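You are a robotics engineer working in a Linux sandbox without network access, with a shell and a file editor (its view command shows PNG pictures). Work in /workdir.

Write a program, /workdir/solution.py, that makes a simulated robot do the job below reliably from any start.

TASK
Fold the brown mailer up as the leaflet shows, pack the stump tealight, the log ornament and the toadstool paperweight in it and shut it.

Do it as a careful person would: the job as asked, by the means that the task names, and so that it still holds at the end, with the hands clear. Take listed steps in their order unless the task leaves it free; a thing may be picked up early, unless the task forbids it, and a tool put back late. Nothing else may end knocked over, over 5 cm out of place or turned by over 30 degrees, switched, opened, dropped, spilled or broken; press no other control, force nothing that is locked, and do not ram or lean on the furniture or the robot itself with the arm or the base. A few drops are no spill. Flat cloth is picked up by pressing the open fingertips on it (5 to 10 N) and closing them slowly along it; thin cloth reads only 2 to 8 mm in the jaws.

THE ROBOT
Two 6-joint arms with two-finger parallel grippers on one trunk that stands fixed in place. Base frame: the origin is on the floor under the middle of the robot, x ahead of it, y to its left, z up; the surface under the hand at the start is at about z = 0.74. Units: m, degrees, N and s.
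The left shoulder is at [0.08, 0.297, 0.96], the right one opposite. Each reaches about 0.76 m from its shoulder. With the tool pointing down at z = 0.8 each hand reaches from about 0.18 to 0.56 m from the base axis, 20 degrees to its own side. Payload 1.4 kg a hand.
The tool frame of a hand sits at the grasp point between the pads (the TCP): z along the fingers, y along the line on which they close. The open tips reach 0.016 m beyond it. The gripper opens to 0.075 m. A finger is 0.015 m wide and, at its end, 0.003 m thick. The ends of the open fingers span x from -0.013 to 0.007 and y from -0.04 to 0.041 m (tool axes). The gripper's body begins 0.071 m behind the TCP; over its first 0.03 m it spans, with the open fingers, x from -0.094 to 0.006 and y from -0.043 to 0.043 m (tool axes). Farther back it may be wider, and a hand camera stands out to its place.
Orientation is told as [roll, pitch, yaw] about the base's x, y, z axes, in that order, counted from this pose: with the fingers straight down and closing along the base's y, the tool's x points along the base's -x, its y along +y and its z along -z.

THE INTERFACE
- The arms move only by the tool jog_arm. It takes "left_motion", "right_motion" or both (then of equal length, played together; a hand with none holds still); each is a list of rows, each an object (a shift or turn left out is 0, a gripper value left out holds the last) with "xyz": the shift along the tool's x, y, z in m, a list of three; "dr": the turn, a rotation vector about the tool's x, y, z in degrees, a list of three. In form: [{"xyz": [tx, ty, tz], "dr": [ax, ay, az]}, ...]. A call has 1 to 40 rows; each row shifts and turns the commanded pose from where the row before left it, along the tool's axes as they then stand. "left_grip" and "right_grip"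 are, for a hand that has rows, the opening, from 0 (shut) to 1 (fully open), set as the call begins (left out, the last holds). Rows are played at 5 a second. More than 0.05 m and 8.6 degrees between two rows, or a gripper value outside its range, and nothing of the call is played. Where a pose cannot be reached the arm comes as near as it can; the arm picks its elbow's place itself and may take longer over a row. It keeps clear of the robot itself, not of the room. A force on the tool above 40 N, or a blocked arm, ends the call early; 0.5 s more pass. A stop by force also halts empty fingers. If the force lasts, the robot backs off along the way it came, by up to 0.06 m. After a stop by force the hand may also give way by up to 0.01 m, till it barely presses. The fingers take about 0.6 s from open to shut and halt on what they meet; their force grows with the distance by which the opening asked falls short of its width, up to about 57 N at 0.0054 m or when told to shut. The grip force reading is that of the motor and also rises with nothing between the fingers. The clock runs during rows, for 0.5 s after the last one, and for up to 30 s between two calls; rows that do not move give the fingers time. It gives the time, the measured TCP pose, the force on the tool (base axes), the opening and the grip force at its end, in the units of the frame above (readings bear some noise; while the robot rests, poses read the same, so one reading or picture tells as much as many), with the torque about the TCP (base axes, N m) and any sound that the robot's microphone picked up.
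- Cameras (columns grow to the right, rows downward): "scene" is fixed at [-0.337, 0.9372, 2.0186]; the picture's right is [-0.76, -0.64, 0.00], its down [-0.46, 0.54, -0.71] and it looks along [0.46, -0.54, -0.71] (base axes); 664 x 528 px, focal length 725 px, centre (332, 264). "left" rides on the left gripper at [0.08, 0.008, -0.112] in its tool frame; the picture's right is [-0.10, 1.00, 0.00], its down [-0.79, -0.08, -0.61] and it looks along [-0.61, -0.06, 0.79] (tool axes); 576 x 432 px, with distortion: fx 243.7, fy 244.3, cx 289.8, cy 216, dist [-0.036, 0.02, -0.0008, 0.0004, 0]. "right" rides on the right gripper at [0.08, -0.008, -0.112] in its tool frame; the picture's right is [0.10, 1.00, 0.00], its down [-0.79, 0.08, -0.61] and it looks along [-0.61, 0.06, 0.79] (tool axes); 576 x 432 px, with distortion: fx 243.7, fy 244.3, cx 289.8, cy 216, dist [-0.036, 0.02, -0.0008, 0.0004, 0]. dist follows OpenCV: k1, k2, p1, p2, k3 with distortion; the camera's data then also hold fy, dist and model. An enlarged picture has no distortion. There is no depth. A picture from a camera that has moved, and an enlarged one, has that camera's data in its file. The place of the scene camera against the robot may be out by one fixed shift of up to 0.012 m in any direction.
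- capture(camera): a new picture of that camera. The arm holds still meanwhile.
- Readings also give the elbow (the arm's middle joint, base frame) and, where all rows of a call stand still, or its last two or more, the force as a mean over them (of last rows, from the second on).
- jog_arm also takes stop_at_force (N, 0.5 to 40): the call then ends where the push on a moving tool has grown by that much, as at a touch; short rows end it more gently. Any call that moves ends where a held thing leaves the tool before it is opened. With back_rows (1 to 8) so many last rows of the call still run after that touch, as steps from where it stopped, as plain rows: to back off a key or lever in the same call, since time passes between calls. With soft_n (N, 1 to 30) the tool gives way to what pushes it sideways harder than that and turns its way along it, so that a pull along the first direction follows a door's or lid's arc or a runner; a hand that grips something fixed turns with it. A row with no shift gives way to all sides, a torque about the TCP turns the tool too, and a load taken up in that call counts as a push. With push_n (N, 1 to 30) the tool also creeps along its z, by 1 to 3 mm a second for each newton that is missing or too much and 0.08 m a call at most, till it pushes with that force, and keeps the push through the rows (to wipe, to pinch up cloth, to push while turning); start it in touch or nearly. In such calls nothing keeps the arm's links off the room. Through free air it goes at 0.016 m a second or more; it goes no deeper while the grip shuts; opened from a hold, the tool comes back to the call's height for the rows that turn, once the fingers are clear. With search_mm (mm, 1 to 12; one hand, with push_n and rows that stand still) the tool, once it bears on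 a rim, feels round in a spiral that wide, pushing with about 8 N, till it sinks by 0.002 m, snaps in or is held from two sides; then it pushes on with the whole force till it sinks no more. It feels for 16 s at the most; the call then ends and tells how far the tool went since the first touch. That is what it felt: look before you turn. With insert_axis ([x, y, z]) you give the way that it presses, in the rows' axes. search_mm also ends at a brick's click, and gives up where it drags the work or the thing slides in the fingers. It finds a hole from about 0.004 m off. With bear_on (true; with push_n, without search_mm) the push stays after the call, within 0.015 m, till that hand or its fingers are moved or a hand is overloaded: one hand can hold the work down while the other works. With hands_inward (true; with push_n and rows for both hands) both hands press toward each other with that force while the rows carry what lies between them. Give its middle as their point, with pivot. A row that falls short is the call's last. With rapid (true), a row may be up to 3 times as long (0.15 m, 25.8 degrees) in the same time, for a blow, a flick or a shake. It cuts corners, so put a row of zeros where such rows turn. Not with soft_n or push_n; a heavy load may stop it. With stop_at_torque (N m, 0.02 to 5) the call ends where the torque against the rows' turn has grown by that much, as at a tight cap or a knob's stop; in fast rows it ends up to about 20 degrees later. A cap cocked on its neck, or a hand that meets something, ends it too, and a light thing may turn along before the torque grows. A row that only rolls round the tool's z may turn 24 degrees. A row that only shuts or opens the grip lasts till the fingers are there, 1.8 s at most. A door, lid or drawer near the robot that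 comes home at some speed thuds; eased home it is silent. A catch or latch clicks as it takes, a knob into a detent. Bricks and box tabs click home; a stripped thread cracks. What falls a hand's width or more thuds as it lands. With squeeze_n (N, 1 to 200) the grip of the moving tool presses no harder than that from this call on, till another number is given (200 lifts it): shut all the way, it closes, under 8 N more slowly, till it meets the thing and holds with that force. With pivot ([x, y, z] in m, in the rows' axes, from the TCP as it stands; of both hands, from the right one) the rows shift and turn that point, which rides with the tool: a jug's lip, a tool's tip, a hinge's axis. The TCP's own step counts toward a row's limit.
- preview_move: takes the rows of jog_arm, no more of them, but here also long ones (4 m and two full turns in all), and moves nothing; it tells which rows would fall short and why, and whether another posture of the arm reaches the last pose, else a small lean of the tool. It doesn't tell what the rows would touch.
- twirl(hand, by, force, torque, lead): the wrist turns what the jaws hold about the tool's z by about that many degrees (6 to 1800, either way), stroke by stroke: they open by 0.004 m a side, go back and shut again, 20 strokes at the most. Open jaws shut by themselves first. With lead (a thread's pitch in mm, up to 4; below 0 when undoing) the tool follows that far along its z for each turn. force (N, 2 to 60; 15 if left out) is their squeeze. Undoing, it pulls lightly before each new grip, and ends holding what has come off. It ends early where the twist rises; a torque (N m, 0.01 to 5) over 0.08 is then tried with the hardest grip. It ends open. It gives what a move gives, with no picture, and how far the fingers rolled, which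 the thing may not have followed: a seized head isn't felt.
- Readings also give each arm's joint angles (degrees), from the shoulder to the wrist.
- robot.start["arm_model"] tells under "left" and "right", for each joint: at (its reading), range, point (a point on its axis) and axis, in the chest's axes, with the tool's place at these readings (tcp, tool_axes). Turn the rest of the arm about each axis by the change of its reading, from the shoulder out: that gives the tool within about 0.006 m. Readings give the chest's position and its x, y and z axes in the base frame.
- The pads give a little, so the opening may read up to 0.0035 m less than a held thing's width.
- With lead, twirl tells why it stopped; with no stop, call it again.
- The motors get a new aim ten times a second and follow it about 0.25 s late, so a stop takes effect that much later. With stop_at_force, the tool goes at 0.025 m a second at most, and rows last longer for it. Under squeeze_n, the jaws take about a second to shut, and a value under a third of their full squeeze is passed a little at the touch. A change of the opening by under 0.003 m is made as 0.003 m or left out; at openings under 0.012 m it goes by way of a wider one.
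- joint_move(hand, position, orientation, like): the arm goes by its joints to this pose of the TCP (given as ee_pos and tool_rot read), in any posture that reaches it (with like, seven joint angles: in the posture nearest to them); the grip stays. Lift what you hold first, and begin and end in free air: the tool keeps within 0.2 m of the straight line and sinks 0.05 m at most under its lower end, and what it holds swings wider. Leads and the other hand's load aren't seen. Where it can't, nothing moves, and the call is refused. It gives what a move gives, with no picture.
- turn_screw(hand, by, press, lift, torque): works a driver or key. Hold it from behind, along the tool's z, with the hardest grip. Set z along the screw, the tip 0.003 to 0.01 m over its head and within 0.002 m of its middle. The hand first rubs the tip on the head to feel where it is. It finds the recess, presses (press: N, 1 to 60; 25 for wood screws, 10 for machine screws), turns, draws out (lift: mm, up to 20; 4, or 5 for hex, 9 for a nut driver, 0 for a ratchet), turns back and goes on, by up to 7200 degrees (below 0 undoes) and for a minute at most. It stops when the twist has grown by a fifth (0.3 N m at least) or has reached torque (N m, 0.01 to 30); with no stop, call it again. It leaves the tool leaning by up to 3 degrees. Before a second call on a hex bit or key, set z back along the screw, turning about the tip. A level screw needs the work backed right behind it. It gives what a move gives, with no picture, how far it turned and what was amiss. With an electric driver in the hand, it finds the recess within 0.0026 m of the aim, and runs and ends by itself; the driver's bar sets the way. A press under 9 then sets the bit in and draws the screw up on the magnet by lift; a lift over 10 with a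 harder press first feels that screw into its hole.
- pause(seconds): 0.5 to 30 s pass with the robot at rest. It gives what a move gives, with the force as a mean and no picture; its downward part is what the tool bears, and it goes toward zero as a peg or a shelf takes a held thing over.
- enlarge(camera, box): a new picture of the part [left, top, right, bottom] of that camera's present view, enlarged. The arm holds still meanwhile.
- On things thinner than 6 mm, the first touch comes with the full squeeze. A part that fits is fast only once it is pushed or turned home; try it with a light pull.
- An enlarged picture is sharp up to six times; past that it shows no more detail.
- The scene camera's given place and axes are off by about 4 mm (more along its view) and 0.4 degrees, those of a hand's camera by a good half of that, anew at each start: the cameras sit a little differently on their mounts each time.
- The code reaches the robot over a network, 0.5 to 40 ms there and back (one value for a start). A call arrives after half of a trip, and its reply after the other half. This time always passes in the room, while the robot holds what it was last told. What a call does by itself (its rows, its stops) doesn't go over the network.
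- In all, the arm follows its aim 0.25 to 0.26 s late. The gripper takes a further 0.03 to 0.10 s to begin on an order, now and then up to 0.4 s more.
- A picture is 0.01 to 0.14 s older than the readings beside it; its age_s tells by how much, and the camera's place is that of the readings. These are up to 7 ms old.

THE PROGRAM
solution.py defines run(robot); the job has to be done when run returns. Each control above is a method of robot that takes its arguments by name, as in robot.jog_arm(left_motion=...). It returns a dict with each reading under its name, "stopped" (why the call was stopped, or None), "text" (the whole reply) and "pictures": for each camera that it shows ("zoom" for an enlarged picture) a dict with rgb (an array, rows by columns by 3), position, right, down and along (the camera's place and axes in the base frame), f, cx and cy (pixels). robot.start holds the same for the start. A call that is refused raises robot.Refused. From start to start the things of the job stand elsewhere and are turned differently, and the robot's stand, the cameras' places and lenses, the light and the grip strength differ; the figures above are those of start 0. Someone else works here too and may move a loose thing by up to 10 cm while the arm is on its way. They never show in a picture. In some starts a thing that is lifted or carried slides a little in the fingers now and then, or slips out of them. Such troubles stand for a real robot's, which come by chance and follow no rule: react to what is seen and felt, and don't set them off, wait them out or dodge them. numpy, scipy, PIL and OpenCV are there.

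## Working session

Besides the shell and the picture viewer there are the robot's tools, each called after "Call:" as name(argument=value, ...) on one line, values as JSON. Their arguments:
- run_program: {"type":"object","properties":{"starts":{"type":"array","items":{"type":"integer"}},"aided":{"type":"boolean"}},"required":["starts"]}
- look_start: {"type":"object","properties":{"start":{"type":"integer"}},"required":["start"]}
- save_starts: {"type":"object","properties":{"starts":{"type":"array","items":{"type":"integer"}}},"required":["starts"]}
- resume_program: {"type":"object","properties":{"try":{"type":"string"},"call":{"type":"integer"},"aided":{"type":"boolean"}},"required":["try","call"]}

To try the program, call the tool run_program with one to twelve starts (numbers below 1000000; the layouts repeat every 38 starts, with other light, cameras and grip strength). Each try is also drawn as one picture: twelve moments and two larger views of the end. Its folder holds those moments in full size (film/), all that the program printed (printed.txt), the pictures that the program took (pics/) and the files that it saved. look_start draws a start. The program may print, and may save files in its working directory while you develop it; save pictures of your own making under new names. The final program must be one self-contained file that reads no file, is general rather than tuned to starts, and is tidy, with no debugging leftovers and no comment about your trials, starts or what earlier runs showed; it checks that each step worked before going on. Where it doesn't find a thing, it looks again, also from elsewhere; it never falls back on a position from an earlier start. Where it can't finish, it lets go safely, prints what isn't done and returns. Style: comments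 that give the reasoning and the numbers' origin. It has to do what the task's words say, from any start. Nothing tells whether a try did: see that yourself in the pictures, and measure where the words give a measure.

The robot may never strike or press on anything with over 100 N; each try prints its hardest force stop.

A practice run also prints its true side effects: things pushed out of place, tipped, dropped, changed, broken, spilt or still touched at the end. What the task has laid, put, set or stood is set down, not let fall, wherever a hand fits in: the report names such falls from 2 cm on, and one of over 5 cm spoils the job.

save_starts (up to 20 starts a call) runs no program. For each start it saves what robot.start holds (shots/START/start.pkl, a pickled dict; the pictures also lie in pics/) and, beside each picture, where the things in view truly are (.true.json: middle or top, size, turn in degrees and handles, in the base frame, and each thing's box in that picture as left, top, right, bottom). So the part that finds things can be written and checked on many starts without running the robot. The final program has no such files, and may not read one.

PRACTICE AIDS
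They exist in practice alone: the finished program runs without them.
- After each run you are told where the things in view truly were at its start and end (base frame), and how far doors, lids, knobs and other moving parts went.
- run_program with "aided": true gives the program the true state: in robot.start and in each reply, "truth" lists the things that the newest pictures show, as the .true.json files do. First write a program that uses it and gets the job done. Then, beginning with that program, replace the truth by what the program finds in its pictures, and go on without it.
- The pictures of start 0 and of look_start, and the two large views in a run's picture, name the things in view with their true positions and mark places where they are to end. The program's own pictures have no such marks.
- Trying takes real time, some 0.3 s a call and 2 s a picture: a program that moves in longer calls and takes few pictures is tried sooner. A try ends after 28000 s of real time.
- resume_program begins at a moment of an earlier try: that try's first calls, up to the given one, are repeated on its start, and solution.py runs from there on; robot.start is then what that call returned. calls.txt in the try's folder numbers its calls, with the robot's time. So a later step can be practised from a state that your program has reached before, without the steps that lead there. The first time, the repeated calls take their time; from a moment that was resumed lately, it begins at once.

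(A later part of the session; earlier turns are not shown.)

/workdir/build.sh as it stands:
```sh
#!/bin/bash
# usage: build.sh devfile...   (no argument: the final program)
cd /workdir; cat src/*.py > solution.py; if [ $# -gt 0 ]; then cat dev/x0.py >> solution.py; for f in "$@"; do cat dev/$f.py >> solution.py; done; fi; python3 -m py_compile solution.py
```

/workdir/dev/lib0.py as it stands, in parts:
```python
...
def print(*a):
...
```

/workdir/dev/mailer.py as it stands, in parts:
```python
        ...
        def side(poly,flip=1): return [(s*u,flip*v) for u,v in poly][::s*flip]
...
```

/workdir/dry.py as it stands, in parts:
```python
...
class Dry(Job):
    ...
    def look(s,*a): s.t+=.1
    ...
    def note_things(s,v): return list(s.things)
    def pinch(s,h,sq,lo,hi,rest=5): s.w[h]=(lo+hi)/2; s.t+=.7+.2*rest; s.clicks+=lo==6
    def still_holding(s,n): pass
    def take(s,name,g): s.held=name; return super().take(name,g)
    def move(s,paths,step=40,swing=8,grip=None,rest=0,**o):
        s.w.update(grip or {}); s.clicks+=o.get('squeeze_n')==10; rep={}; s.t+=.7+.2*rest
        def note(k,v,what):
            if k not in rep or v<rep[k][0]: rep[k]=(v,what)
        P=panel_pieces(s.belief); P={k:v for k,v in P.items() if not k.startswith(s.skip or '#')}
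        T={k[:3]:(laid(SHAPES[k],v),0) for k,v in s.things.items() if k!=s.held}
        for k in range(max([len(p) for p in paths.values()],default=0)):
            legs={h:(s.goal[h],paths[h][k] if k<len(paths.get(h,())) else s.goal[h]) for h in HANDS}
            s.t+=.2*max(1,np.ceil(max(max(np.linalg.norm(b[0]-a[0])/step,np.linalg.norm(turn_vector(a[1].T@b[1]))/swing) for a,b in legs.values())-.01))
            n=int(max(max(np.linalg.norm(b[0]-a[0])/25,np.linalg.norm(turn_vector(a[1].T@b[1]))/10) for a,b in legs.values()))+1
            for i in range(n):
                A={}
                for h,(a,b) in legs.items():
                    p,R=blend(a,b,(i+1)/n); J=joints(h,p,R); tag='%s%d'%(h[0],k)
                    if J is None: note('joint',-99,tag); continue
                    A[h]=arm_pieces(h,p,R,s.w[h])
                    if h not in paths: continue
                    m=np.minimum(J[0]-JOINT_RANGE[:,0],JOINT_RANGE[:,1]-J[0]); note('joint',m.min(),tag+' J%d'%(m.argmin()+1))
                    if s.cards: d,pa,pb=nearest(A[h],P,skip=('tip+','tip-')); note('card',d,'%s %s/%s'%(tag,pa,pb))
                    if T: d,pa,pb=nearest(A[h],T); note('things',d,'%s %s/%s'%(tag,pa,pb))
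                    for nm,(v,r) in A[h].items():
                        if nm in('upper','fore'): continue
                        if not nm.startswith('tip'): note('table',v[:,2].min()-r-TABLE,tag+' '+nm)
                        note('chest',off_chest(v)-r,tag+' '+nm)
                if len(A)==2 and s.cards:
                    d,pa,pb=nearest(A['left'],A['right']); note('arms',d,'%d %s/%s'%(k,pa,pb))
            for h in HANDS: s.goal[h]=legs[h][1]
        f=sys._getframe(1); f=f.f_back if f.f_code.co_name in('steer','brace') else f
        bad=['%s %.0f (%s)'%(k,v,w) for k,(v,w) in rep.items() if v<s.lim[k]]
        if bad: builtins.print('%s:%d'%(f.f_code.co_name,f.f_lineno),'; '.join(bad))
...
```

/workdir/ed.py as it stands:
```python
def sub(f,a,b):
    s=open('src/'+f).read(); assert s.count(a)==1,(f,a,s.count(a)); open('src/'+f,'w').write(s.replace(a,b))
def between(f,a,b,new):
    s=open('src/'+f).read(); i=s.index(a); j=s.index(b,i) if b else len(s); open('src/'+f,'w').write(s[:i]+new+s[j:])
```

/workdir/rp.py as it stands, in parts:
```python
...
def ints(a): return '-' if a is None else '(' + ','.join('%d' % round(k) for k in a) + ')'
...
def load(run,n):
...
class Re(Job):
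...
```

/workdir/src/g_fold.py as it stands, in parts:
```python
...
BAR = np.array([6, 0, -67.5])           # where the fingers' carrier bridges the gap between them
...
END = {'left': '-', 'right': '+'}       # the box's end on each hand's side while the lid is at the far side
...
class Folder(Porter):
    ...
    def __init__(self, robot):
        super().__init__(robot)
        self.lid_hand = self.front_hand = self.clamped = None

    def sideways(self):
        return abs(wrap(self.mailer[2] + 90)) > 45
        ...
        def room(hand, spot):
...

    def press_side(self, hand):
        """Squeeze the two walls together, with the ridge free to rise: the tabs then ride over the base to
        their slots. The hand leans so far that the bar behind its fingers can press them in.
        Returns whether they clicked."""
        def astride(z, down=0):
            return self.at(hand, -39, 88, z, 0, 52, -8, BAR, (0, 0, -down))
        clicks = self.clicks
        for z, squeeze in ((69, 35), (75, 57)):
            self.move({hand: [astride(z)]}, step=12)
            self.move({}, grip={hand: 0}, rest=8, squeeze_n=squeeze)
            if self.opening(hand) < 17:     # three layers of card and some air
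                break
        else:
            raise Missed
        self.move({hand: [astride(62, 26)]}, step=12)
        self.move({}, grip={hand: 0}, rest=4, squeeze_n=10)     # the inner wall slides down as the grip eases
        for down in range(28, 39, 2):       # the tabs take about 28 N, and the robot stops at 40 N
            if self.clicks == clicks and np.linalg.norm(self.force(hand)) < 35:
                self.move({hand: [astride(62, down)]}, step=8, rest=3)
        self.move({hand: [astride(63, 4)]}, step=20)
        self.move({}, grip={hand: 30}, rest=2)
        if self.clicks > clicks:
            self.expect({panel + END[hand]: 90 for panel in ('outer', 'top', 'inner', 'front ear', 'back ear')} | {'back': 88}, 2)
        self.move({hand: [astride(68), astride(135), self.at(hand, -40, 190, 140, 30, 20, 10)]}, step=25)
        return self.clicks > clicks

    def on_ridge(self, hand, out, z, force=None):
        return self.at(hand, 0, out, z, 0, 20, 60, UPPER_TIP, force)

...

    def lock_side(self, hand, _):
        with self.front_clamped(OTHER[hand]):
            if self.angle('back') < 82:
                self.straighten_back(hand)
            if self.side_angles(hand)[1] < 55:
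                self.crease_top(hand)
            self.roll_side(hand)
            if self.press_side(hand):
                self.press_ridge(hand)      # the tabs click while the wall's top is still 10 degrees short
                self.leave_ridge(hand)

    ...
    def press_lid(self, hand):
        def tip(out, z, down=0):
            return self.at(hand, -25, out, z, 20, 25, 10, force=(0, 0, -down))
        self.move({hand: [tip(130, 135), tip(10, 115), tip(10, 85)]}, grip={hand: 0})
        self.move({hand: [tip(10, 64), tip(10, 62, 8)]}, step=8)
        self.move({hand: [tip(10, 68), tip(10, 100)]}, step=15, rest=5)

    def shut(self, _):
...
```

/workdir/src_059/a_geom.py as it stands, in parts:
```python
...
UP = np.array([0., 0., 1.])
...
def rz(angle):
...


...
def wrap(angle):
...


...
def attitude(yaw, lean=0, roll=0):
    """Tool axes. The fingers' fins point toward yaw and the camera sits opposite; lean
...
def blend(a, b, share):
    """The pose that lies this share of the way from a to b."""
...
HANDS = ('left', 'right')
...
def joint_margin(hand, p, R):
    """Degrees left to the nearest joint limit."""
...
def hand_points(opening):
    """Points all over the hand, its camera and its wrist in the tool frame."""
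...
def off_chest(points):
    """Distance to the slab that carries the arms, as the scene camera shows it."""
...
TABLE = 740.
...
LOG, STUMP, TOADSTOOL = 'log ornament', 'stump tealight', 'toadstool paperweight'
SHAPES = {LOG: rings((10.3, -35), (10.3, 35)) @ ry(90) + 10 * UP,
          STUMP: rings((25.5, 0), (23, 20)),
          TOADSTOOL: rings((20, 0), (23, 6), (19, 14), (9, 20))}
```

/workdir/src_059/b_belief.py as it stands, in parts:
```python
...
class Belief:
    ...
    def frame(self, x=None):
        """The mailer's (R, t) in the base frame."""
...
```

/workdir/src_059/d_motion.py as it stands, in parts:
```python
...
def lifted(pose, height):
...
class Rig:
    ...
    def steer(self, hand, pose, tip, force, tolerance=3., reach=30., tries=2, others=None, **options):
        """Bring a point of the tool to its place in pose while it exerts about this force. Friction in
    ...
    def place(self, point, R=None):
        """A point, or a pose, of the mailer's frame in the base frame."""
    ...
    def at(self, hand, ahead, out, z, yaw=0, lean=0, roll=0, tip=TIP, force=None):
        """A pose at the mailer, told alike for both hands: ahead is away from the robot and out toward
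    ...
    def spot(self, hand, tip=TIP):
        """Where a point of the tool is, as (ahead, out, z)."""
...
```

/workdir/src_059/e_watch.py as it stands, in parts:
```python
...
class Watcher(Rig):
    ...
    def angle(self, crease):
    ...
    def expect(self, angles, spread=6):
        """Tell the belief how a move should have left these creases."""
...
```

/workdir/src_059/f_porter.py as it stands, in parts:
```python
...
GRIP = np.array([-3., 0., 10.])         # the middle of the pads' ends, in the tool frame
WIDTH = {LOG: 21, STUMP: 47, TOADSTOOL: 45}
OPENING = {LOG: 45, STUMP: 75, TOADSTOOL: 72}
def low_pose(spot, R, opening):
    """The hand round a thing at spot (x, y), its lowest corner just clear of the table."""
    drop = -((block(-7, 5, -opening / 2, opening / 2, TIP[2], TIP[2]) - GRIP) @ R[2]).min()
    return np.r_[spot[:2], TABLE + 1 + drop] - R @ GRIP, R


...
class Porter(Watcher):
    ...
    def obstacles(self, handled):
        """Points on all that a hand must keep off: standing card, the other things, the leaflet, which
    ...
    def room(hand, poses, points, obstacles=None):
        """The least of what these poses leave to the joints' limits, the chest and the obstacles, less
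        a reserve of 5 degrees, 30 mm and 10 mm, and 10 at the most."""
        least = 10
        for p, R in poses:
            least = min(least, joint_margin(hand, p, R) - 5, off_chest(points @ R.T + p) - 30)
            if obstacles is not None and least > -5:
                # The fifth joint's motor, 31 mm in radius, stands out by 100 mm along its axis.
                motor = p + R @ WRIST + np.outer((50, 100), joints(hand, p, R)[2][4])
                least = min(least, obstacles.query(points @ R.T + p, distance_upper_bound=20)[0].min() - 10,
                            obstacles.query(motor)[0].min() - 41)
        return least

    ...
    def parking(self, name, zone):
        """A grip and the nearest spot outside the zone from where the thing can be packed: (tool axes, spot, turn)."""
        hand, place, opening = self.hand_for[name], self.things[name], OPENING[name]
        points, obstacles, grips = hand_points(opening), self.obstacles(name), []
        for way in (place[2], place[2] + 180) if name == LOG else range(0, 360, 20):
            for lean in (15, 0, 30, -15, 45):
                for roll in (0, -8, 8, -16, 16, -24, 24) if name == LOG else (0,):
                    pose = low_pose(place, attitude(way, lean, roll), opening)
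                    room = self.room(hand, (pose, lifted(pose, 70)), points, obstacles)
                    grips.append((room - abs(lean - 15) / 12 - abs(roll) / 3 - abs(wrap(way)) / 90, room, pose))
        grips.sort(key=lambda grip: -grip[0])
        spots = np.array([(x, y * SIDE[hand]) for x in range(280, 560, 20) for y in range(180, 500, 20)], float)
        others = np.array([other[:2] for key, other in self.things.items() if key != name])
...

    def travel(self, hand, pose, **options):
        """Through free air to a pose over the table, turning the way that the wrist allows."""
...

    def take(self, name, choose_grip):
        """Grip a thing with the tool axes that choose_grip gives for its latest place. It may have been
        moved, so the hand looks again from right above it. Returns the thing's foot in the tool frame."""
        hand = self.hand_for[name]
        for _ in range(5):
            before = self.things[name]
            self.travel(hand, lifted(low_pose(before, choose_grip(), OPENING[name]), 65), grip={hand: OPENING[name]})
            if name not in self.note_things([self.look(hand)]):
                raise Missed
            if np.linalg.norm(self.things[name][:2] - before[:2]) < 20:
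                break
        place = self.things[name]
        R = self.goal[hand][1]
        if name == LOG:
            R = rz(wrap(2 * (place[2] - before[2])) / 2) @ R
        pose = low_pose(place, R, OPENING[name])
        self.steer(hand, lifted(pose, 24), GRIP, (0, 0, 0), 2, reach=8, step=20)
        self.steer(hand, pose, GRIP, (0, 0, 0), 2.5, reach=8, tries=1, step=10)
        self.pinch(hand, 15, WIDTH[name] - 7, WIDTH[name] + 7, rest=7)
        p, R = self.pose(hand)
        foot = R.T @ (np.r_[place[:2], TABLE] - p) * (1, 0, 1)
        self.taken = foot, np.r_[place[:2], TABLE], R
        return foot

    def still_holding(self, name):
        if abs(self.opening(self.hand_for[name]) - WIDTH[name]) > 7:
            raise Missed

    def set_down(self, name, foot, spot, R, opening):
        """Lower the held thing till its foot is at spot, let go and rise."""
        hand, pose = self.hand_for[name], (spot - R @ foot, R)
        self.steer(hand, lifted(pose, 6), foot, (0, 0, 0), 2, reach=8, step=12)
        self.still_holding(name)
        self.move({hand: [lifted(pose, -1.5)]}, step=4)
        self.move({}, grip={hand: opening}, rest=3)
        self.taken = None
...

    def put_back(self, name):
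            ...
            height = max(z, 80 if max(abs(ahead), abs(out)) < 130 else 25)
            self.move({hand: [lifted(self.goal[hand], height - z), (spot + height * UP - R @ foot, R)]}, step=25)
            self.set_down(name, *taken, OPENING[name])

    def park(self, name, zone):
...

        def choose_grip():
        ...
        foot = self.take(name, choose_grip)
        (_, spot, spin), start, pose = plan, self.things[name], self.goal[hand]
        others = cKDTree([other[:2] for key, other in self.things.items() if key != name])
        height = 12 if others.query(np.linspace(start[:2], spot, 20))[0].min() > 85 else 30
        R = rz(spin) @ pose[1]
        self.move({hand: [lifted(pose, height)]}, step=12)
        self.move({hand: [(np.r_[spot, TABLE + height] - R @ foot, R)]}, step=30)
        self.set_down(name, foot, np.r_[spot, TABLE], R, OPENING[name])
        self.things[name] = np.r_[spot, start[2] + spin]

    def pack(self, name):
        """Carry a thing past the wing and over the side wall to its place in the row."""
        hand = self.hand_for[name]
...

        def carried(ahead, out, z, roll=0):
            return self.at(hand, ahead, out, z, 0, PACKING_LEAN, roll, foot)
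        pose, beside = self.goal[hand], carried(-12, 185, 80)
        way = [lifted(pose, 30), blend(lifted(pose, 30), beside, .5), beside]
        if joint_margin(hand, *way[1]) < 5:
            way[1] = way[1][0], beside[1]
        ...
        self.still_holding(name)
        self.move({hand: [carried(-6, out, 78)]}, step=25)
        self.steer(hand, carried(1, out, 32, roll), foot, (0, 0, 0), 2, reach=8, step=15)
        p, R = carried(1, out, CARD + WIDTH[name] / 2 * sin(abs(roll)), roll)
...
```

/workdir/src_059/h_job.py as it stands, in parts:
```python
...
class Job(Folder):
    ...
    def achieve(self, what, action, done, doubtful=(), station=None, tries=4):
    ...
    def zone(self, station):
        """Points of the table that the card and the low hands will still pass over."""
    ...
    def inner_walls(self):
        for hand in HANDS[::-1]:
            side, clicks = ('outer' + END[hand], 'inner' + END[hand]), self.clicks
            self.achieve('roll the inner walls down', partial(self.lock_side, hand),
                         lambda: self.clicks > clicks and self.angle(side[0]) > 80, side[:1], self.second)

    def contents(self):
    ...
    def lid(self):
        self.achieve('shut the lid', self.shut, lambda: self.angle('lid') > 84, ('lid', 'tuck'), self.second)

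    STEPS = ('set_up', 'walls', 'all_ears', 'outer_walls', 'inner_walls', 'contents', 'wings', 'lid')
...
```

```bash
cd /workdir && cat > t15.py <<'E'
exec(open('rp.py').read())
run='runs/059_start18'
n=max(int(f[-7:-4]) for f in glob.glob(run+'/view*.pkl'))
s=Re(run,n); print({k:ints(v) for k,v in s.things.items()}, s.table[:,0].min())
name=TOADSTOOL; place=s.things[name]; pts=hand_points(72); ob=s.obstacles(name)
for hand in HANDS:
    o=[]
    for way in range(0,360,10):
        for lean in range(-50,61,10):
            pose=low_pose(place,attitude(way,lean),72)
            ps=(pose,lifted(pose,30),lifted(pose,70))
            o.append((round(s.room(hand,ps,pts,ob)),way,lean,round(min(joint_margin(hand,*p) for p in ps)),round(min(off_chest(pts@R.T+p) for p,R in ps))))
    print(hand,sorted(o)[::-1][:8])
import json
for k in range(38):
    t=json.load(open(glob.glob('shots/%d/pics/*scene.true.json'%k)[0]))
E
python3 t15.py 2>&1 | tail -5; ls shots/0 shots/0/pics; cat t11.py | head -40
```

```text
{'toadstool paperweight': '(230,-148,0)', 'log ornament': '(277,514,126)', 'stump tealight': '(257,390,0)'} 180.0
left [(1, 20, -30, 13, 31), (1, 20, -40, 7, 31), (-2, 210, 60, 15, 28), (-3, 200, 50, 2, 27), (-4, 30, -30, 27, 26), (-4, 30, -40, 25, 26), (-4, 30, -50, 21, 26), (-7, 220, 60, 28, 23)]
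right [(10, 0, -40, 15, 43), (7, 350, -40, 19, 37), (7, 10, -40, 12, 37), (7, 0, -30, 24, 37), (6, 350, -30, 27, 36), (6, 10, -30, 21, 36), (5, 350, -50, 10, 37), (1, 340, -30, 31, 31)]
shots/0:
pics
start.pkl

shots/0/pics:
000_left.json
000_left.png
000_left.true.json
000_right.json
000_right.png
000_right.true.json
000_scene.json
000_scene.png
000_scene.true.json
exec(open('rp.py').read())
run='runs/058_start6'; vs=[load(run,n)[0] for n in (4,6,8,10)]
for k in range(1,5): print(find_blank(Belief(),vs[:k]))
for run in sorted(glob.glob('runs/058_start*')):
    if run.endswith('t6'): continue
    L=open(run+'/log.txt').read(); n=int(re.search(r'SEE (\d+)',L)[1]); o=[]
    fs=[int(f[-7:-4]) for f in sorted(glob.glob(run+'/view*')) if int(f[-7:-4])<n][-12:]
    for k in range(0,12,3):
        (a,d),(b,_)=load(run,fs[k+1]),load(run,fs[k+2]); sc,p=max(find_blank(Belief(),[v]) for v in (a,b)); t=true_mailer(load(run,fs[k])[1]['reply'])
        o.append('%.2f%s'%(sc,'?' if t is None else ints([p[0]-t[0],p[1]-t[1],wrap(p[2]-t[2])])))
    print(run[9:],*o)
```

```bash
cd /workdir && python3 - <<'E'
exec(open('ed.py').read())
sub('f_porter.py','for lean in (15, 0, 30, -15, 45):','for lean in (15, 0, 30, -15, 45, -30):')
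sub('f_porter.py','''        """The least of what these poses leave to the joints' limits, the chest and the obstacles, less
        a reserve of 5 degrees, 30 mm and 10 mm, and 10 at the most."""
        least = 10
        for p, R in poses:
            least = min(least, joint_margin(hand, p, R) - 5, off_chest(points @ R.T + p) - 30)
''','''        """The least of what these poses leave to the joints' limits, the chest, the table and the obstacles,
        less a reserve of 5 degrees, 30 mm, 8 mm and 10 mm, and 10 at the most."""
        least, behind_tips = 10, points[points[:, 2] < -40]
        for p, R in poses:
            least = min(least, joint_margin(hand, p, R) - 5, off_chest(points @ R.T + p) - 30,
                        (behind_tips @ R[2]).min() + p[2] - TABLE - 8)
''')
E
cat > t16.py <<'E'
exec(open('dry.py').read())
from multiprocessing import Pool
def best(name,place,hand):
    pts=hand_points(OPENING[name]); b=-99
    for way in (place[2], place[2] + 180) if name == LOG else range(0, 360, 20):
        for lean in (15, 0, 30, -15, 45, -30):
            for roll in (0, -8, 8, -16, 16, -24, 24) if name == LOG else (0,):
                pose=low_pose(place,attitude(way,lean,roll),OPENING[name])
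                b=max(b,Porter.room(hand,(pose,lifted(pose,70)),pts))
                if b>0: return b
    return b
def row(x):
    o='%3d '%x
    for y in range(0,621,30):
        r=best(STUMP,(x,y,0),'left'); n=sum(best(LOG,(x,y,a),'left')<-5 for a in range(0,180,20))
        o+=('.' if r>0 else 'o' if r>-5 else 'X')+(str(n) if n else ' ')+' '
    return o
with Pool(8) as p: print('    '+''.join('%-3d'%(y//10) for y in range(0,621,30))); print('\n'.join(p.map(row,range(180,761,20))))
P=[]
for k in range(38):
    d={}
    for f in glob.glob('shots/%d/pics/*.true.json'%k):
        J=json.load(open(f)); J=J if isinstance(J,list) else J.get('things',J)
        for t in J:
            if t['name'] in SHAPES: d[t['name'][:3]]=(round(t['centre'][0]*1000),round(t['centre'][1]*1000))
    P+=[(v,n,k) for n,v in d.items()]
print(len(P),sorted(P)[:10],sorted(P)[-10:],sorted(P,key=lambda p:abs(p[0][1]))[:6],sorted(P,key=lambda p:abs(p[0][1]))[-6:])
E
python3 t16.py
```

```text
    0  3  6  9  12 15 18 21 24 27 30 33 36 39 42 45 48 51 54 57 60 
180 X9 X9 X9 X9 X9 X9 X9 X9 X9 X9 X9 X9 X9 X9 X9 X9 .6 .  .  .  .  
200 X9 X9 X9 X9 X9 X9 X9 X9 X9 X9 X9 X9 X9 X9 X9 X9 .4 .  .  .  .  
220 .6 .6 .6 .6 .6 .6 .6 .6 .6 .6 .6 .6 .6 .6 .6 .5 .  .  .  .  .  
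240 .  .  .  .  .  .  .  .  .  .  .  .  .  .  .  .  .  .  .  .  .  
260 .  .  .  .  .  .  .  .  .  .  .  .  .  .  .  .  .  .  .  .  .  
280 .  .  .  .  .  .  .  .  .  .  .  .  .  .  .  .  .  .  .  .  .  
300 .  .  .  .  .  .  .  .  .  .  .  .  .  .  .  .  .  .  .  .  .  
320 .  .  .  .  .  .  .  .  .  .  .  .  .  .  .  .  .  .  .  .  .  
340 .  .  .  .  .  .  .  .  .  .  .  .  .  .  .  .  .  .  .  .  .  
360 .  .  .  .  .  .  .  .  .  .  .  .  .  .  .  .  .  .  .  .  .  
380 .  .  .  .  .  .  .  .  .  .  .  .  .  .  .  .  .  .  .  .  .  
400 .  .  .  .  .  .  .  .  .  .  .  .  .  .  .  .  .  .  .  .  .  
420 .  .  .  .  .  .  .  .  .  .  .  .  .  .  .  .  .  .  .  .  .  
440 .  .  .  .  .  .  .  .  .  .  .  .  .  .  .  .  .  .  .  .  .  
460 .  .  .  .  .  .  .  .  .  .  .  .  .  .  .  .  .  .  .  .  .  
480 .  .  .  .  .  .  .  .  .  .  .  .  .  .  .  .  .  .  .  .  .  
500 .  .  .  .  .  .  .  .  .  .  .  .  .  .  .  .  .  .  .  .  .  
520 .  .  .  .  .  .  .  .  .  .  .  .  .  .  .  .  .  .  .  .  .  
540 .  .  .  .  .  .  .  .  .  .  .  .  .  .  .  .  .  .  .  .  .  
560 .  .  .  .  .  .  .  .  .  .  .  .  .  .  .  .  .  .  .  .  .  
580 .  .  .  .  .  .  .  .  .  .  .  .  .  .  .  .  .  .  .  .  .  
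600 .  .  .  .  .  .  .  .  .  .  .  .  .  .  .  .  .  .  .  .  .  
620 .1 .  .  .  .  .  .  .  .  .  .  .  .  .  .  .  .  .  .  .  .1 
640 .2 .1 .  .  .  .  .  .  .  .  .  .  .  .  .  .  .  .  .  .1 .2 
660 .3 .2 .2 .1 .  .  .  .  .  .  .  .  .  .  .  .  .  .1 .2 .2 .3 
680 X5 o3 .2 .2 .2 .1 .1 .  .  .  .  .  .  .  .1 .1 .2 .2 .2 o3 X5 
700 X9 X5 X5 .2 .2 .2 .1 .1 .1 .2 .2 .2 .1 .1 .1 .2 .2 .2 X5 X5 X9 
720 X9 X9 X9 X5 X4 X3 .3 .3 .2 .2 .2 .2 .2 .3 .3 X3 X4 X5 X9 X9 X9 
740 X9 X9 X9 X9 X9 X7 X5 X3 X3 X4 X5 X4 X3 X3 X5 X7 X9 X9 X9 X9 X9 
760 X9 X9 X9 X9 X9 X9 X9 X9 X9 X9 X9 X9 X9 X9 X9 X9 X9 X9 X9 X9 X9 
114 [((238, -148), 'toa', 18), ((242, 309), 'log', 4), ((243, 233), 'log', 33), ((247, 288), 'log', 8), ((253, 433), 'log', 19), ((261, 418), 'stu', 34), ((264, 384), 'stu', 18), ((267, -382), 'toa', 6), ((267, 58), 'stu', 3), ((280, 397), 'stu', 24)] [((597, -314), 'toa', 29), ((598, -297), 'toa', 22), ((609, 499), 'stu', 31), ((617, 336), 'stu', 20), ((623, 387), 'stu', 37), ((628, 319), 'log', 30), ((630, 201), 'log', 5), ((630, 299), 'log', 10), ((639, 258), 'log', 17), ((640, 332), 'stu', 16)] [((267, 58), 'stu', 3), ((313, -93), 'toa', 7), ((370, 99), 'stu', 2), ((595, -112), 'toa', 15), ((555, -131), 'toa', 13), ((359, 133), 'stu', 6)] [((609, 499), 'stu', 31), ((449, 503), 'stu', 28), ((339, 505), 'stu', 26), ((285, 511), 'log', 18), ((356, 514), 'log', 35), ((513, 558), 'log', 15)]
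```

```bash
cd /workdir && python3 - <<'E'
exec(open('ed.py').read())
F='f_porter.py'
sub(F,'''its lowest corner just clear of the table."""''','''its lowest corner on the table."""''')
sub(F,'''    return np.r_[spot[:2], TABLE + 1 + drop] - R @ GRIP, R
''','''    return np.r_[spot[:2], TABLE + drop] - R @ GRIP, R


def carrying(foot, spot, R, height=0):
    """The hand's pose at which the foot of a held thing, given in the tool frame, is this high over spot."""
    return spot + height * UP - R @ foot, R
''')
between(F,'    def take(self','    def still_holding','''    def take(self, name, choose_grip):
        """Grip a thing with the tool axes that choose_grip gives for its latest place. It may have been
        moved, so the hand keeps looking on its way down. Returns the thing's foot in the tool frame."""
        hand, opening = self.hand_for[name], OPENING[name]

        def over(height):
            place = self.things[name]
            turned = wrap(2 * (place[2] - before[2])) / 2 if name == LOG else 0
            return lifted(low_pose(place, rz(turned) @ R, opening), height)

        def unmoved():
            return np.linalg.norm(self.things[name][:2] - before[:2]) < 20
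        for _ in range(6):
            before, R = self.things[name], choose_grip()
            self.travel(hand, over(65), grip={hand: opening})
            if name not in self.note_things([self.look(hand)]):
                raise Missed
            if unmoved():
                self.steer(hand, over(26), GRIP, (0, 0, 0), 2, reach=8, step=20)
                self.note_things([self.look(hand)])
                if name in self.lost:
                    raise Missed
                if unmoved():
                    break
        else:
            raise Missed
        # The toadstool is widest only 6 mm up, so the tips go right down until they rest on the table.
        self.move({hand: [over(16), over(-5)]}, step=4)
        self.pinch(hand, 15, WIDTH[name] - 7, WIDTH[name] + 7, rest=7)
        (p, R), spot = self.pose(hand), np.r_[self.things[name][:2], TABLE]
        foot = R.T @ (spot - low_pose(p + R @ GRIP, R, opening)[0]) * (1, 0, 1)
        self.taken = foot, spot, R
        return foot

''')
sub(F,"hand, pose = self.hand_for[name], (spot - R @ foot, R)","hand, pose = self.hand_for[name], carrying(foot, spot, R)")
sub(F,"self.move({hand: [lifted(self.goal[hand], height - z), (spot + height * UP - R @ foot, R)]}, step=25)","self.move({hand: [lifted(self.goal[hand], height - z), carrying(*taken, height)]}, step=25)")
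sub(F,'''        (_, spot, spin), start, pose = plan, self.things[name], self.goal[hand]
''','''        (_, spot, spin), start = plan, self.things[name]
''')
sub(F,'''        R = rz(spin) @ pose[1]
        self.move({hand: [lifted(pose, height)]}, step=12)
        self.move({hand: [(np.r_[spot, TABLE + height] - R @ foot, R)]}, step=30)
        self.set_down(name, foot, np.r_[spot, TABLE], R, OPENING[name])
''','''        end = foot, np.r_[spot, TABLE], rz(spin) @ self.taken[2]
        self.move({hand: [carrying(*self.taken, height)]}, step=12)
        self.move({hand: [carrying(*end, height)]}, step=30)
        self.set_down(name, *end, OPENING[name])
''')
sub(F,'"""Carry a thing past the wing and over the side wall to its place in the row."""','"""Carry a thing low to the side wall, then over it and past the wing to its place in the row."""')
sub(F,'''        pose, beside = self.goal[hand], carried(-12, 185, 80)
        way = [lifted(pose, 30), blend(lifted(pose, 30), beside, .5), beside]
''','''        start, beside = carrying(*self.taken, 32), carried(-12, 180, 32)
        way = [start, blend(start, beside, .5), beside]
''')
sub(F,'''        self.move({hand: [carried(-6, out, 78)]}, step=25)
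''','''        self.move({hand: [carried(-12, 165, 78), carried(-6, out, 78)]}, step=25)
''')
sub(F,'''        self.look(hand)
''','')
G='g_fold.py'
between(G,'    def press_side','    def on_ridge','''    def press_side(self, hand, locked):
        """Squeeze the two walls together, with the ridge free to rise: the tabs then ride over the base to
        their slots. The hand leans so far that the bar behind its fingers can press them in."""
        def astride(z, down=0):
            return self.at(hand, -39, 88, z, 0, 52, -8, BAR, (0, 0, -down))
        for z, squeeze in ((69, 35), (75, 57)):
            self.move({hand: [astride(z)]}, step=12)
            self.move({}, grip={hand: 0}, rest=8, squeeze_n=squeeze)
            if self.opening(hand) < 17:     # three layers of card and some air
                break
        else:
            raise Missed
        self.move({hand: [astride(62, 18)]}, step=12)
        # The squeeze holds the inner wall up. It drops under the bar once the fingers part a little.
        self.move({}, grip={hand: self.opening(hand) + 4.5}, rest=4)
        for down in (24, 28, 31):           # the robot stops at 40 N
            self.move({hand: [astride(62, down)]}, step=8, rest=2)
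            if locked():
                self.expect({panel + END[hand]: 90 for panel in ('outer', 'top', 'inner', 'front ear', 'back ear')} | {'back': 88}, 2)
                break
        self.move({hand: [astride(63, 4)]}, step=20)
        self.move({}, grip={hand: 30}, rest=2)
        self.move({hand: [astride(68), astride(135), self.at(hand, -40, 190, 140, 30, 20, 10)]}, step=25)

''')
sub(G,"def lock_side(self, hand, _):","def lock_side(self, hand, locked, _):")
sub(G,'''            if self.press_side(hand):
''','''            self.press_side(hand, locked)
            if locked():
''')
sub(G,'''        self.move({hand: [tip(10, 64), tip(10, 62, 8)]}, step=8)
''','''        self.move({hand: [tip(10, 64), tip(10, 62, 8)]}, step=8)
        self.lid_height = self.spot(hand)[2]
''')
sub(G,"        self.lid_hand = self.front_hand = self.clamped = None\n","        self.lid_hand = self.front_hand = self.clamped = None\n        self.lid_height = np.inf\n")
H='h_job.py'
sub(H,'''            side, clicks = ('outer' + END[hand], 'inner' + END[hand]), self.clicks
            self.achieve('roll the inner walls down', partial(self.lock_side, hand),
                         lambda: self.clicks > clicks and self.angle(side[0]) > 80, side[:1], self.second)
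''','''            outer, clicks = 'outer' + END[hand], self.clicks

            def locked():
                return self.clicks > clicks
            self.achieve('roll the inner walls down', partial(self.lock_side, hand, locked),
                         lambda: locked() and self.angle(outer) > 80, (outer,), self.second)
''')
sub(H,'''        self.achieve('shut the lid', self.shut, lambda: self.angle('lid') > 84, ('lid', 'tuck'), self.second)
''','''        # The shut lid lies inside the box's outline, so pictures tell only that it has not sprung up
        # again. The fingers tell that it went home, just under the walls' 62 mm.
        self.achieve('shut the lid', self.shut, lambda: self.lid_height < 64 and self.angle('lid') > 74, ('lid', 'tuck'), self.second)
''')
E
sed -i "s/s.clicks+=o.get('squeeze_n')==10/s.clicks+=10<max((grip or {0:0}).values())<11/" dry.py; sed -i "s/    def still_holding(s,n): pass/    def still_holding(s,n): pass\n    lid_height=0/" dry.py
python3 t1.py 20 700 8 | grep -E "joint|arms|j5|rror|pack|take|set_down|==|Trace|line"; python3 t15.py 2>&1 | head -1; cat > t17.py <<'E'
exec(open('rp.py').read())
run='runs/059_start18'
n=max(int(f[-7:-4]) for f in glob.glob(run+'/view*.pkl'))
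s=Re(run,n); z=s.zone(s.first)
for name in s.things: print(name, z.query(s.things[name][:2])[0], s.parking(name,z)[1:])
E
python3 t17.py
```

```text
== walls 36
overbend:222 arms 36 (1 j5/plate)
== all_ears 133
== outer_walls 198
== inner_walls 255
== contents 362
== wings 440
== lid 496
{'toadstool paperweight': '(230,-148,0)', 'log ornament': '(277,514,126)', 'stump tealight': '(257,390,0)'} 180.0
toadstool paperweight 28.866340692924677 (array([ 320., -340.]), 0)
log ornament 202.2518659306327 (array([300., 480.]), 0)
stump tealight 84.70601030672283 (array([280., 380.]), 0)
```

```bash
cd /workdir && ./build.sh none && cp -r src src_060
```

```text
(no output)
```

Call:
run_program(starts=[38,39,42,47,49,51,54,56,57,59,62,71], aided=true)

```text
start 38: the program ran to its end; ended at 629 s after 407 calls; force stops 2, the hardest at 40 N; side effects: none; picture: runs/060_start38/film.png
truly, at the start (base frame, m): brown mailer middle [0.444, 0.121, 0.741], turned -66.0 degrees; stump tealight middle [0.555, 0.38, 0.75], turned -37.0 degrees; brown mailer inside top [0.448, 0.122, 0.743], turned -66.0 degrees; log ornament middle [0.369, 0.401, 0.75], turned -105.0 degrees; toadstool paperweight middle [0.46, -0.317, 0.75], turned 6.0 degrees; brown mailer left inner wall middle [0.368, 0.292, 0.741], turned to 0.0 degrees (shut 90.0, open 0.0); brown mailer left wall top middle [0.381, 0.263, 0.741], turned to 0.0 degrees (shut 90.0, open 0.0); brown mailer left front ear middle [0.323, 0.191, 0.741], turned to -0.0 degrees (shut 90.0, open 0.0); brown mailer right front ear middle [0.416, -0.017, 0.741], turned to -0.0 degrees (shut 90.0, open 0.0); brown mailer left outer wall middle [0.394, 0.233, 0.741], turned to -0.0 degrees (shut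 90.0, open 0.0); brown mailer front wall middle [0.368, 0.087, 0.741], turned to 0.0 degrees (shut 90.0, open 0.0); brown mailer left back ear middle [0.473, 0.258, 0.741], turned to 0.0 degrees (shut 90.0, open 0.0); brown mailer right outer wall middle [0.495, 0.008, 0.741], turned to -0.0 degrees (shut 90.0, open 0.0); brown mailer right wall top middle [0.508, -0.022, 0.741], turned to 0.0 degrees (shut 90.0, open 0.0); brown mailer right inner wall middle [0.521, -0.051, 0.741], turned to 0.0 degrees (shut 90.0, open 0.0); brown mailer left lid wing middle [0.554, 0.283, 0.741], turned to 0.0 degrees (shut 90.0, open 0.0)
truly, at the end (base frame, m): brown mailer middle [0.421, -0.011, 0.741], turned -95.0 degrees; stump tealight middle [0.555, 0.38, 0.75], turned -37.0 degrees; brown mailer inside top [0.425, -0.011, 0.743], turned -95.0 degrees; log ornament middle [0.369, 0.401, 0.75], turned -105.0 degrees; toadstool paperweight middle [0.455, -0.346, 0.75], turned 5.0 degrees; brown mailer right lid wing middle [0.471, -0.12, 0.853], turned to 1.2 degrees (shut 90.0, open 0.0); brown mailer left lid wing middle [0.491, 0.086, 0.853], turned to 0.2 degrees (shut 90.0, open 0.0); brown mailer left wall top middle [0.434, 0.118, 0.791], turned to 52.6 degrees (shut 90.0, open 0.0); brown mailer left inner wall middle [0.431, 0.089, 0.8], turned to 65.1 degrees (shut 90.0, open 0.0); brown mailer right wall top middle [0.413, -0.101, 0.8], turned to 92.4 degrees (shut 90.0, open 0.0); brown mailer left outer wall middle [0.432, 0.101, 0.765], turned to 51.0 degrees (shut 90.0, open 0.0); brown mailer left front ear middle [0.4, 0.082, 0.77], turned to 88.6 degrees (shut 90.0, open 0.0); brown mailer right outer wall middle [0.412, -0.104, 0.771], turned to 89.5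 degrees (shut 90.0, open 0.0); brown mailer right inner wall middle [0.413, -0.097, 0.771], turned to 86.9 degrees (shut 90.0, open 0.0); brown mailer right back ear middle [0.443, -0.104, 0.77], turned to 89.5 degrees (shut 90.0, open 0.0); brown mailer left back ear middle [0.461, 0.076, 0.77], turned to 88.5 degrees (shut 90.0, open 0.0)
truly, parts that move: brown mailer left inner wall turns from 90 (shut) to 0 (open) degrees: 0 at the start, 0 to 112.9 on the way, 65.1 at the end; brown mailer left wall top turns from 90 (shut) to 0 (open) degrees: 0 at the start, 0 to 99.2 on the way, 52.6 at the end; brown mailer left front ear turns from 90 (shut) to 0 (open) degrees: -0 at the start, -24.4 to 172 on the way, 88.6 at the end; brown mailer right front ear turns from 90 (shut) to 0 (open) degrees: -0 at the start, -24.4 to 172 on the way, 89.5 at the end; brown mailer left outer wall turns from 90 (shut) to 0 (open) degrees: -0 at the start, -0 to 93.2 on the way, 51 at the end; brown mailer front wall turns from 90 (shut) to 0 (open) degrees: 0 at the start, -0.1 to 145.8 on the way, 89.9 at the end; brown mailer left back ear turns from 90 (shut) to 0 (open) degrees: 0 at the start, -72.1 to 172 on the way, 88.5 at the end; brown mailer right outer wall turns from 90 (shut) to 0 (open) degrees: -0 at the start, -0 to 95.2 on the way, 89.5 at the end
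FAILED roll the inner walls down

start 39: the program ran to its end; ended at 972 s after 638 calls; force stops 2, the hardest at 40 N; side effects: none; picture: runs/060_start39/film.png
truly, at the start (base frame, m): brown mailer middle [0.456, 0.078, 0.741], turned -111.0 degrees; stump tealight middle [0.373, 0.433, 0.75], turned 106.0 degrees; brown mailer inside top [0.46, 0.076, 0.743], turned -111.0 degrees; log ornament middle [0.462, 0.455, 0.75], turned 41.0 degrees; toadstool paperweight middle [0.452, -0.186, 0.75], turned -81.0 degrees; brown mailer right front ear middle [0.338, 0.002, 0.741], turned to -0.0 degrees (shut 90.0, open 0.0); brown mailer right inner wall middle [0.387, -0.097, 0.741], turned to 0.0 degrees (shut 90.0, open 0.0); brown mailer right wall top middle [0.399, -0.067, 0.741], turned to 0.0 degrees (shut 90.0, open 0.0); brown mailer right outer wall middle [0.411, -0.037, 0.741], turned to -0.0 degrees (shut 90.0, open 0.0); brown mailer front wall middle [0.378, 0.108, 0.741], turned to -0.0 degrees (shut 90.0, open 0.0); brown mailer right back ear middle [0.491, -0.058, 0.741], turned to 0.0 degrees (shut 90.0, open 0.0); brown mailer back wall middle [0.534, 0.047, 0.741], turned to -0.0 degrees (shut 90.0, open 0.0); brown mailer left front ear middle [0.421, 0.214, 0.741], turned to -0.0 degrees (shut 90.0, open 0.0); brown mailer right lid wing middle [0.572, -0.079, 0.741], turned to 0.0 degrees (shut 90.0, open 0.0); brown mailer left outer wall middle [0.501, 0.192, 0.741], turned to -0.0 degrees (shut 90.0, open 0.0); brown mailer lid middle [0.61, 0.017, 0.741], turned to -0.0 degrees (shut 90.0, open 0.0)
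truly, at the end (base frame, m): brown mailer middle [0.428, -0.002, 0.741], turned -92.0 degrees; brown mailer right wall top middle [0.424, -0.092, 0.8], turned to 91.7 degrees (shut 90.0, open 0.0); brown mailer left wall top middle [0.431, 0.088, 0.8], turned to 93.0 degrees (shut 90.0, open 0.0); brown mailer right outer wall middle [0.424, -0.096, 0.771], turned to 89.5 degrees (shut 90.0, open 0.0); brown mailer left front ear middle [0.4, 0.089, 0.77], turned to 89.5 degrees (shut 90.0, open 0.0); brown mailer left outer wall middle [0.431, 0.091, 0.771], turned to 89.5 degrees (shut 90.0, open 0.0); brown mailer right lid wing middle [0.426, -0.082, 0.777], turned to 95.2 degrees (shut 90.0, open 0.0); brown mailer right inner wall middle [0.425, -0.089, 0.771], turned to 87.6 degrees (shut 90.0, open 0.0); brown mailer left lid wing middle [0.432, 0.078, 0.777], turned to 94.9 degrees (shut 90.0, open 0.0); brown mailer left inner wall middle [0.431, 0.084, 0.771], turned to 86.3 degrees (shut 90.0, open 0.0); brown mailer lid middle [0.428, -0.002, 0.798], turned to 91.4 degrees (shut 90.0, open 0.0); brown mailer front wall middle [0.373, 0.0, 0.771], turned to 89.2 degrees (shut 90.0, open 0.0); brown mailer tuck flap middle [0.376, 0.0, 0.77], turned to 88.2 degrees (shut 90.0, open 0.0); brown mailer back wall middle [0.481, -0.004, 0.771], turned to 91.2 degrees (shut 90.0, open 0.0)
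truly, parts that move: brown mailer right front ear turns from 90 (shut) to 0 (open) degrees: -0 at the start, -35.6 to 172 on the way, 89.5 at the end; brown mailer right inner wall turns from 90 (shut) to 0 (open) degrees: 0 at the start, 0 to 115.1 on the way, 87.6 at the end; brown mailer right wall top turns from 90 (shut) to 0 (open) degrees: 0 at the start, 0 to 94.1 on the way, 91.7 at the end; brown mailer right outer wall turns from 90 (shut) to 0 (open) degrees: -0 at the start, -0 to 97.1 on the way, 89.5 at the end; brown mailer front wall turns from 90 (shut) to 0 (open) degrees: -0 at the start, -0.1 to 149.5 on the way, 89.2 at the end; brown mailer right back ear turns from 90 (shut) to 0 (open) degrees: 0 at the start, -47 to 168.9 on the way, 89.5 at the end; brown mailer back wall turns from 90 (shut) to 0 (open) degrees: -0 at the start, -0 to 152.2 on the way, 91.2 at the end; brown mailer left front ear turns from 90 (shut) to 0 (open) degrees: -0 at the start, -35.6 to 172 on the way, 89.5 at the end

start 42: the program ran to its end; ended at 593 s after 391 calls; force stops 0; side effects: none; picture: runs/060_start42/film.png
truly, at the start (base frame, m): brown mailer middle [0.323, 0.084, 0.741], turned -30.0 degrees; stump tealight middle [0.328, 0.38, 0.75], turned 110.0 degrees; brown mailer inside top [0.325, 0.088, 0.743], turned -30.0 degrees; log ornament middle [0.243, 0.308, 0.75], turned 117.0 degrees; toadstool paperweight middle [0.321, -0.295, 0.75], turned -4.0 degrees; brown mailer front wall middle [0.281, 0.013, 0.741], turned to 0.0 degrees (shut 90.0, open 0.0); brown mailer right front ear middle [0.38, -0.044, 0.741], turned to -0.0 degrees (shut 90.0, open 0.0); brown mailer left front ear middle [0.184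, 0.071, 0.741], turned to -0.0 degrees (shut 90.0, open 0.0); brown mailer right outer wall middle [0.429, 0.022, 0.741], turned to -0.0 degrees (shut 90.0, open 0.0); brown mailer left outer wall middle [0.217, 0.146, 0.741], turned to -0.0 degrees (shut 90.0, open 0.0); brown mailer right wall top middle [0.458, 0.006, 0.741], turned to 0.0 degrees (shut 90.0, open 0.0); brown mailer back wall middle [0.365, 0.157, 0.741], turned to -0.0 degrees (shut 90.0, open 0.0); brown mailer left wall top middle [0.188, 0.163, 0.741], turned to -0.0 degrees (shut 90.0, open 0.0); brown mailer left lid wing middle [0.317, 0.28, 0.741], turned to 0.0 degrees (shut 90.0, open 0.0); brown mailer left back ear middle [0.266, 0.213, 0.741], turned to 0.0 degrees (shut 90.0, open 0.0); brown mailer lid middle [0.407, 0.227, 0.741], turned to -0.0 degrees (shut 90.0, open 0.0)
truly, at the end (base frame, m): brown mailer middle [0.434, -0.001, 0.741], turned -91.0 degrees; stump tealight middle [0.328, 0.38, 0.75], turned 110.0 degrees; brown mailer inside top [0.438, -0.001, 0.743], turned -91.0 degrees; log ornament middle [0.424, 0.417, 0.75], turned 115.0 degrees; toadstool paperweight middle [0.389, -0.363, 0.75], turned -5.0 degrees; brown mailer left inner wall middle [0.438, 0.15, 0.812], turned to 28.8 degrees (shut 90.0, open 0.0); brown mailer right lid wing middle [0.497, -0.106, 0.853], turned to 1.4 degrees (shut 90.0, open 0.0); brown mailer left lid wing middle [0.501, 0.101, 0.853], turned to 0.2 degrees (shut 90.0, open 0.0); brown mailer right wall top middle [0.432, -0.131, 0.791], turned to 50.6 degrees (shut 90.0, open 0.0); brown mailer left wall top middle [0.437, 0.14, 0.782], turned to 4.8 degrees (shut 90.0, open 0.0); brown mailer right inner wall middle [0.432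, -0.103, 0.8], turned to 65.6 degrees (shut 90.0, open 0.0); brown mailer right outer wall middle [0.432, -0.113, 0.764], turned to 50.5 degrees (shut 90.0, open 0.0); brown mailer right front ear middle [0.395, -0.091, 0.774], turned to 88.8 degrees (shut 90.0, open 0.0); brown mailer left front ear middle [0.399, 0.091, 0.774], turned to 87.0 degrees (shut 90.0, open 0.0); brown mailer left outer wall middle [0.437, 0.115, 0.761], turned to 40.2 degrees (shut 90.0, open 0.0); brown mailer right back ear middle [0.466, -0.093, 0.772], turned to 86.4 degrees (shut 90.0, open 0.0)
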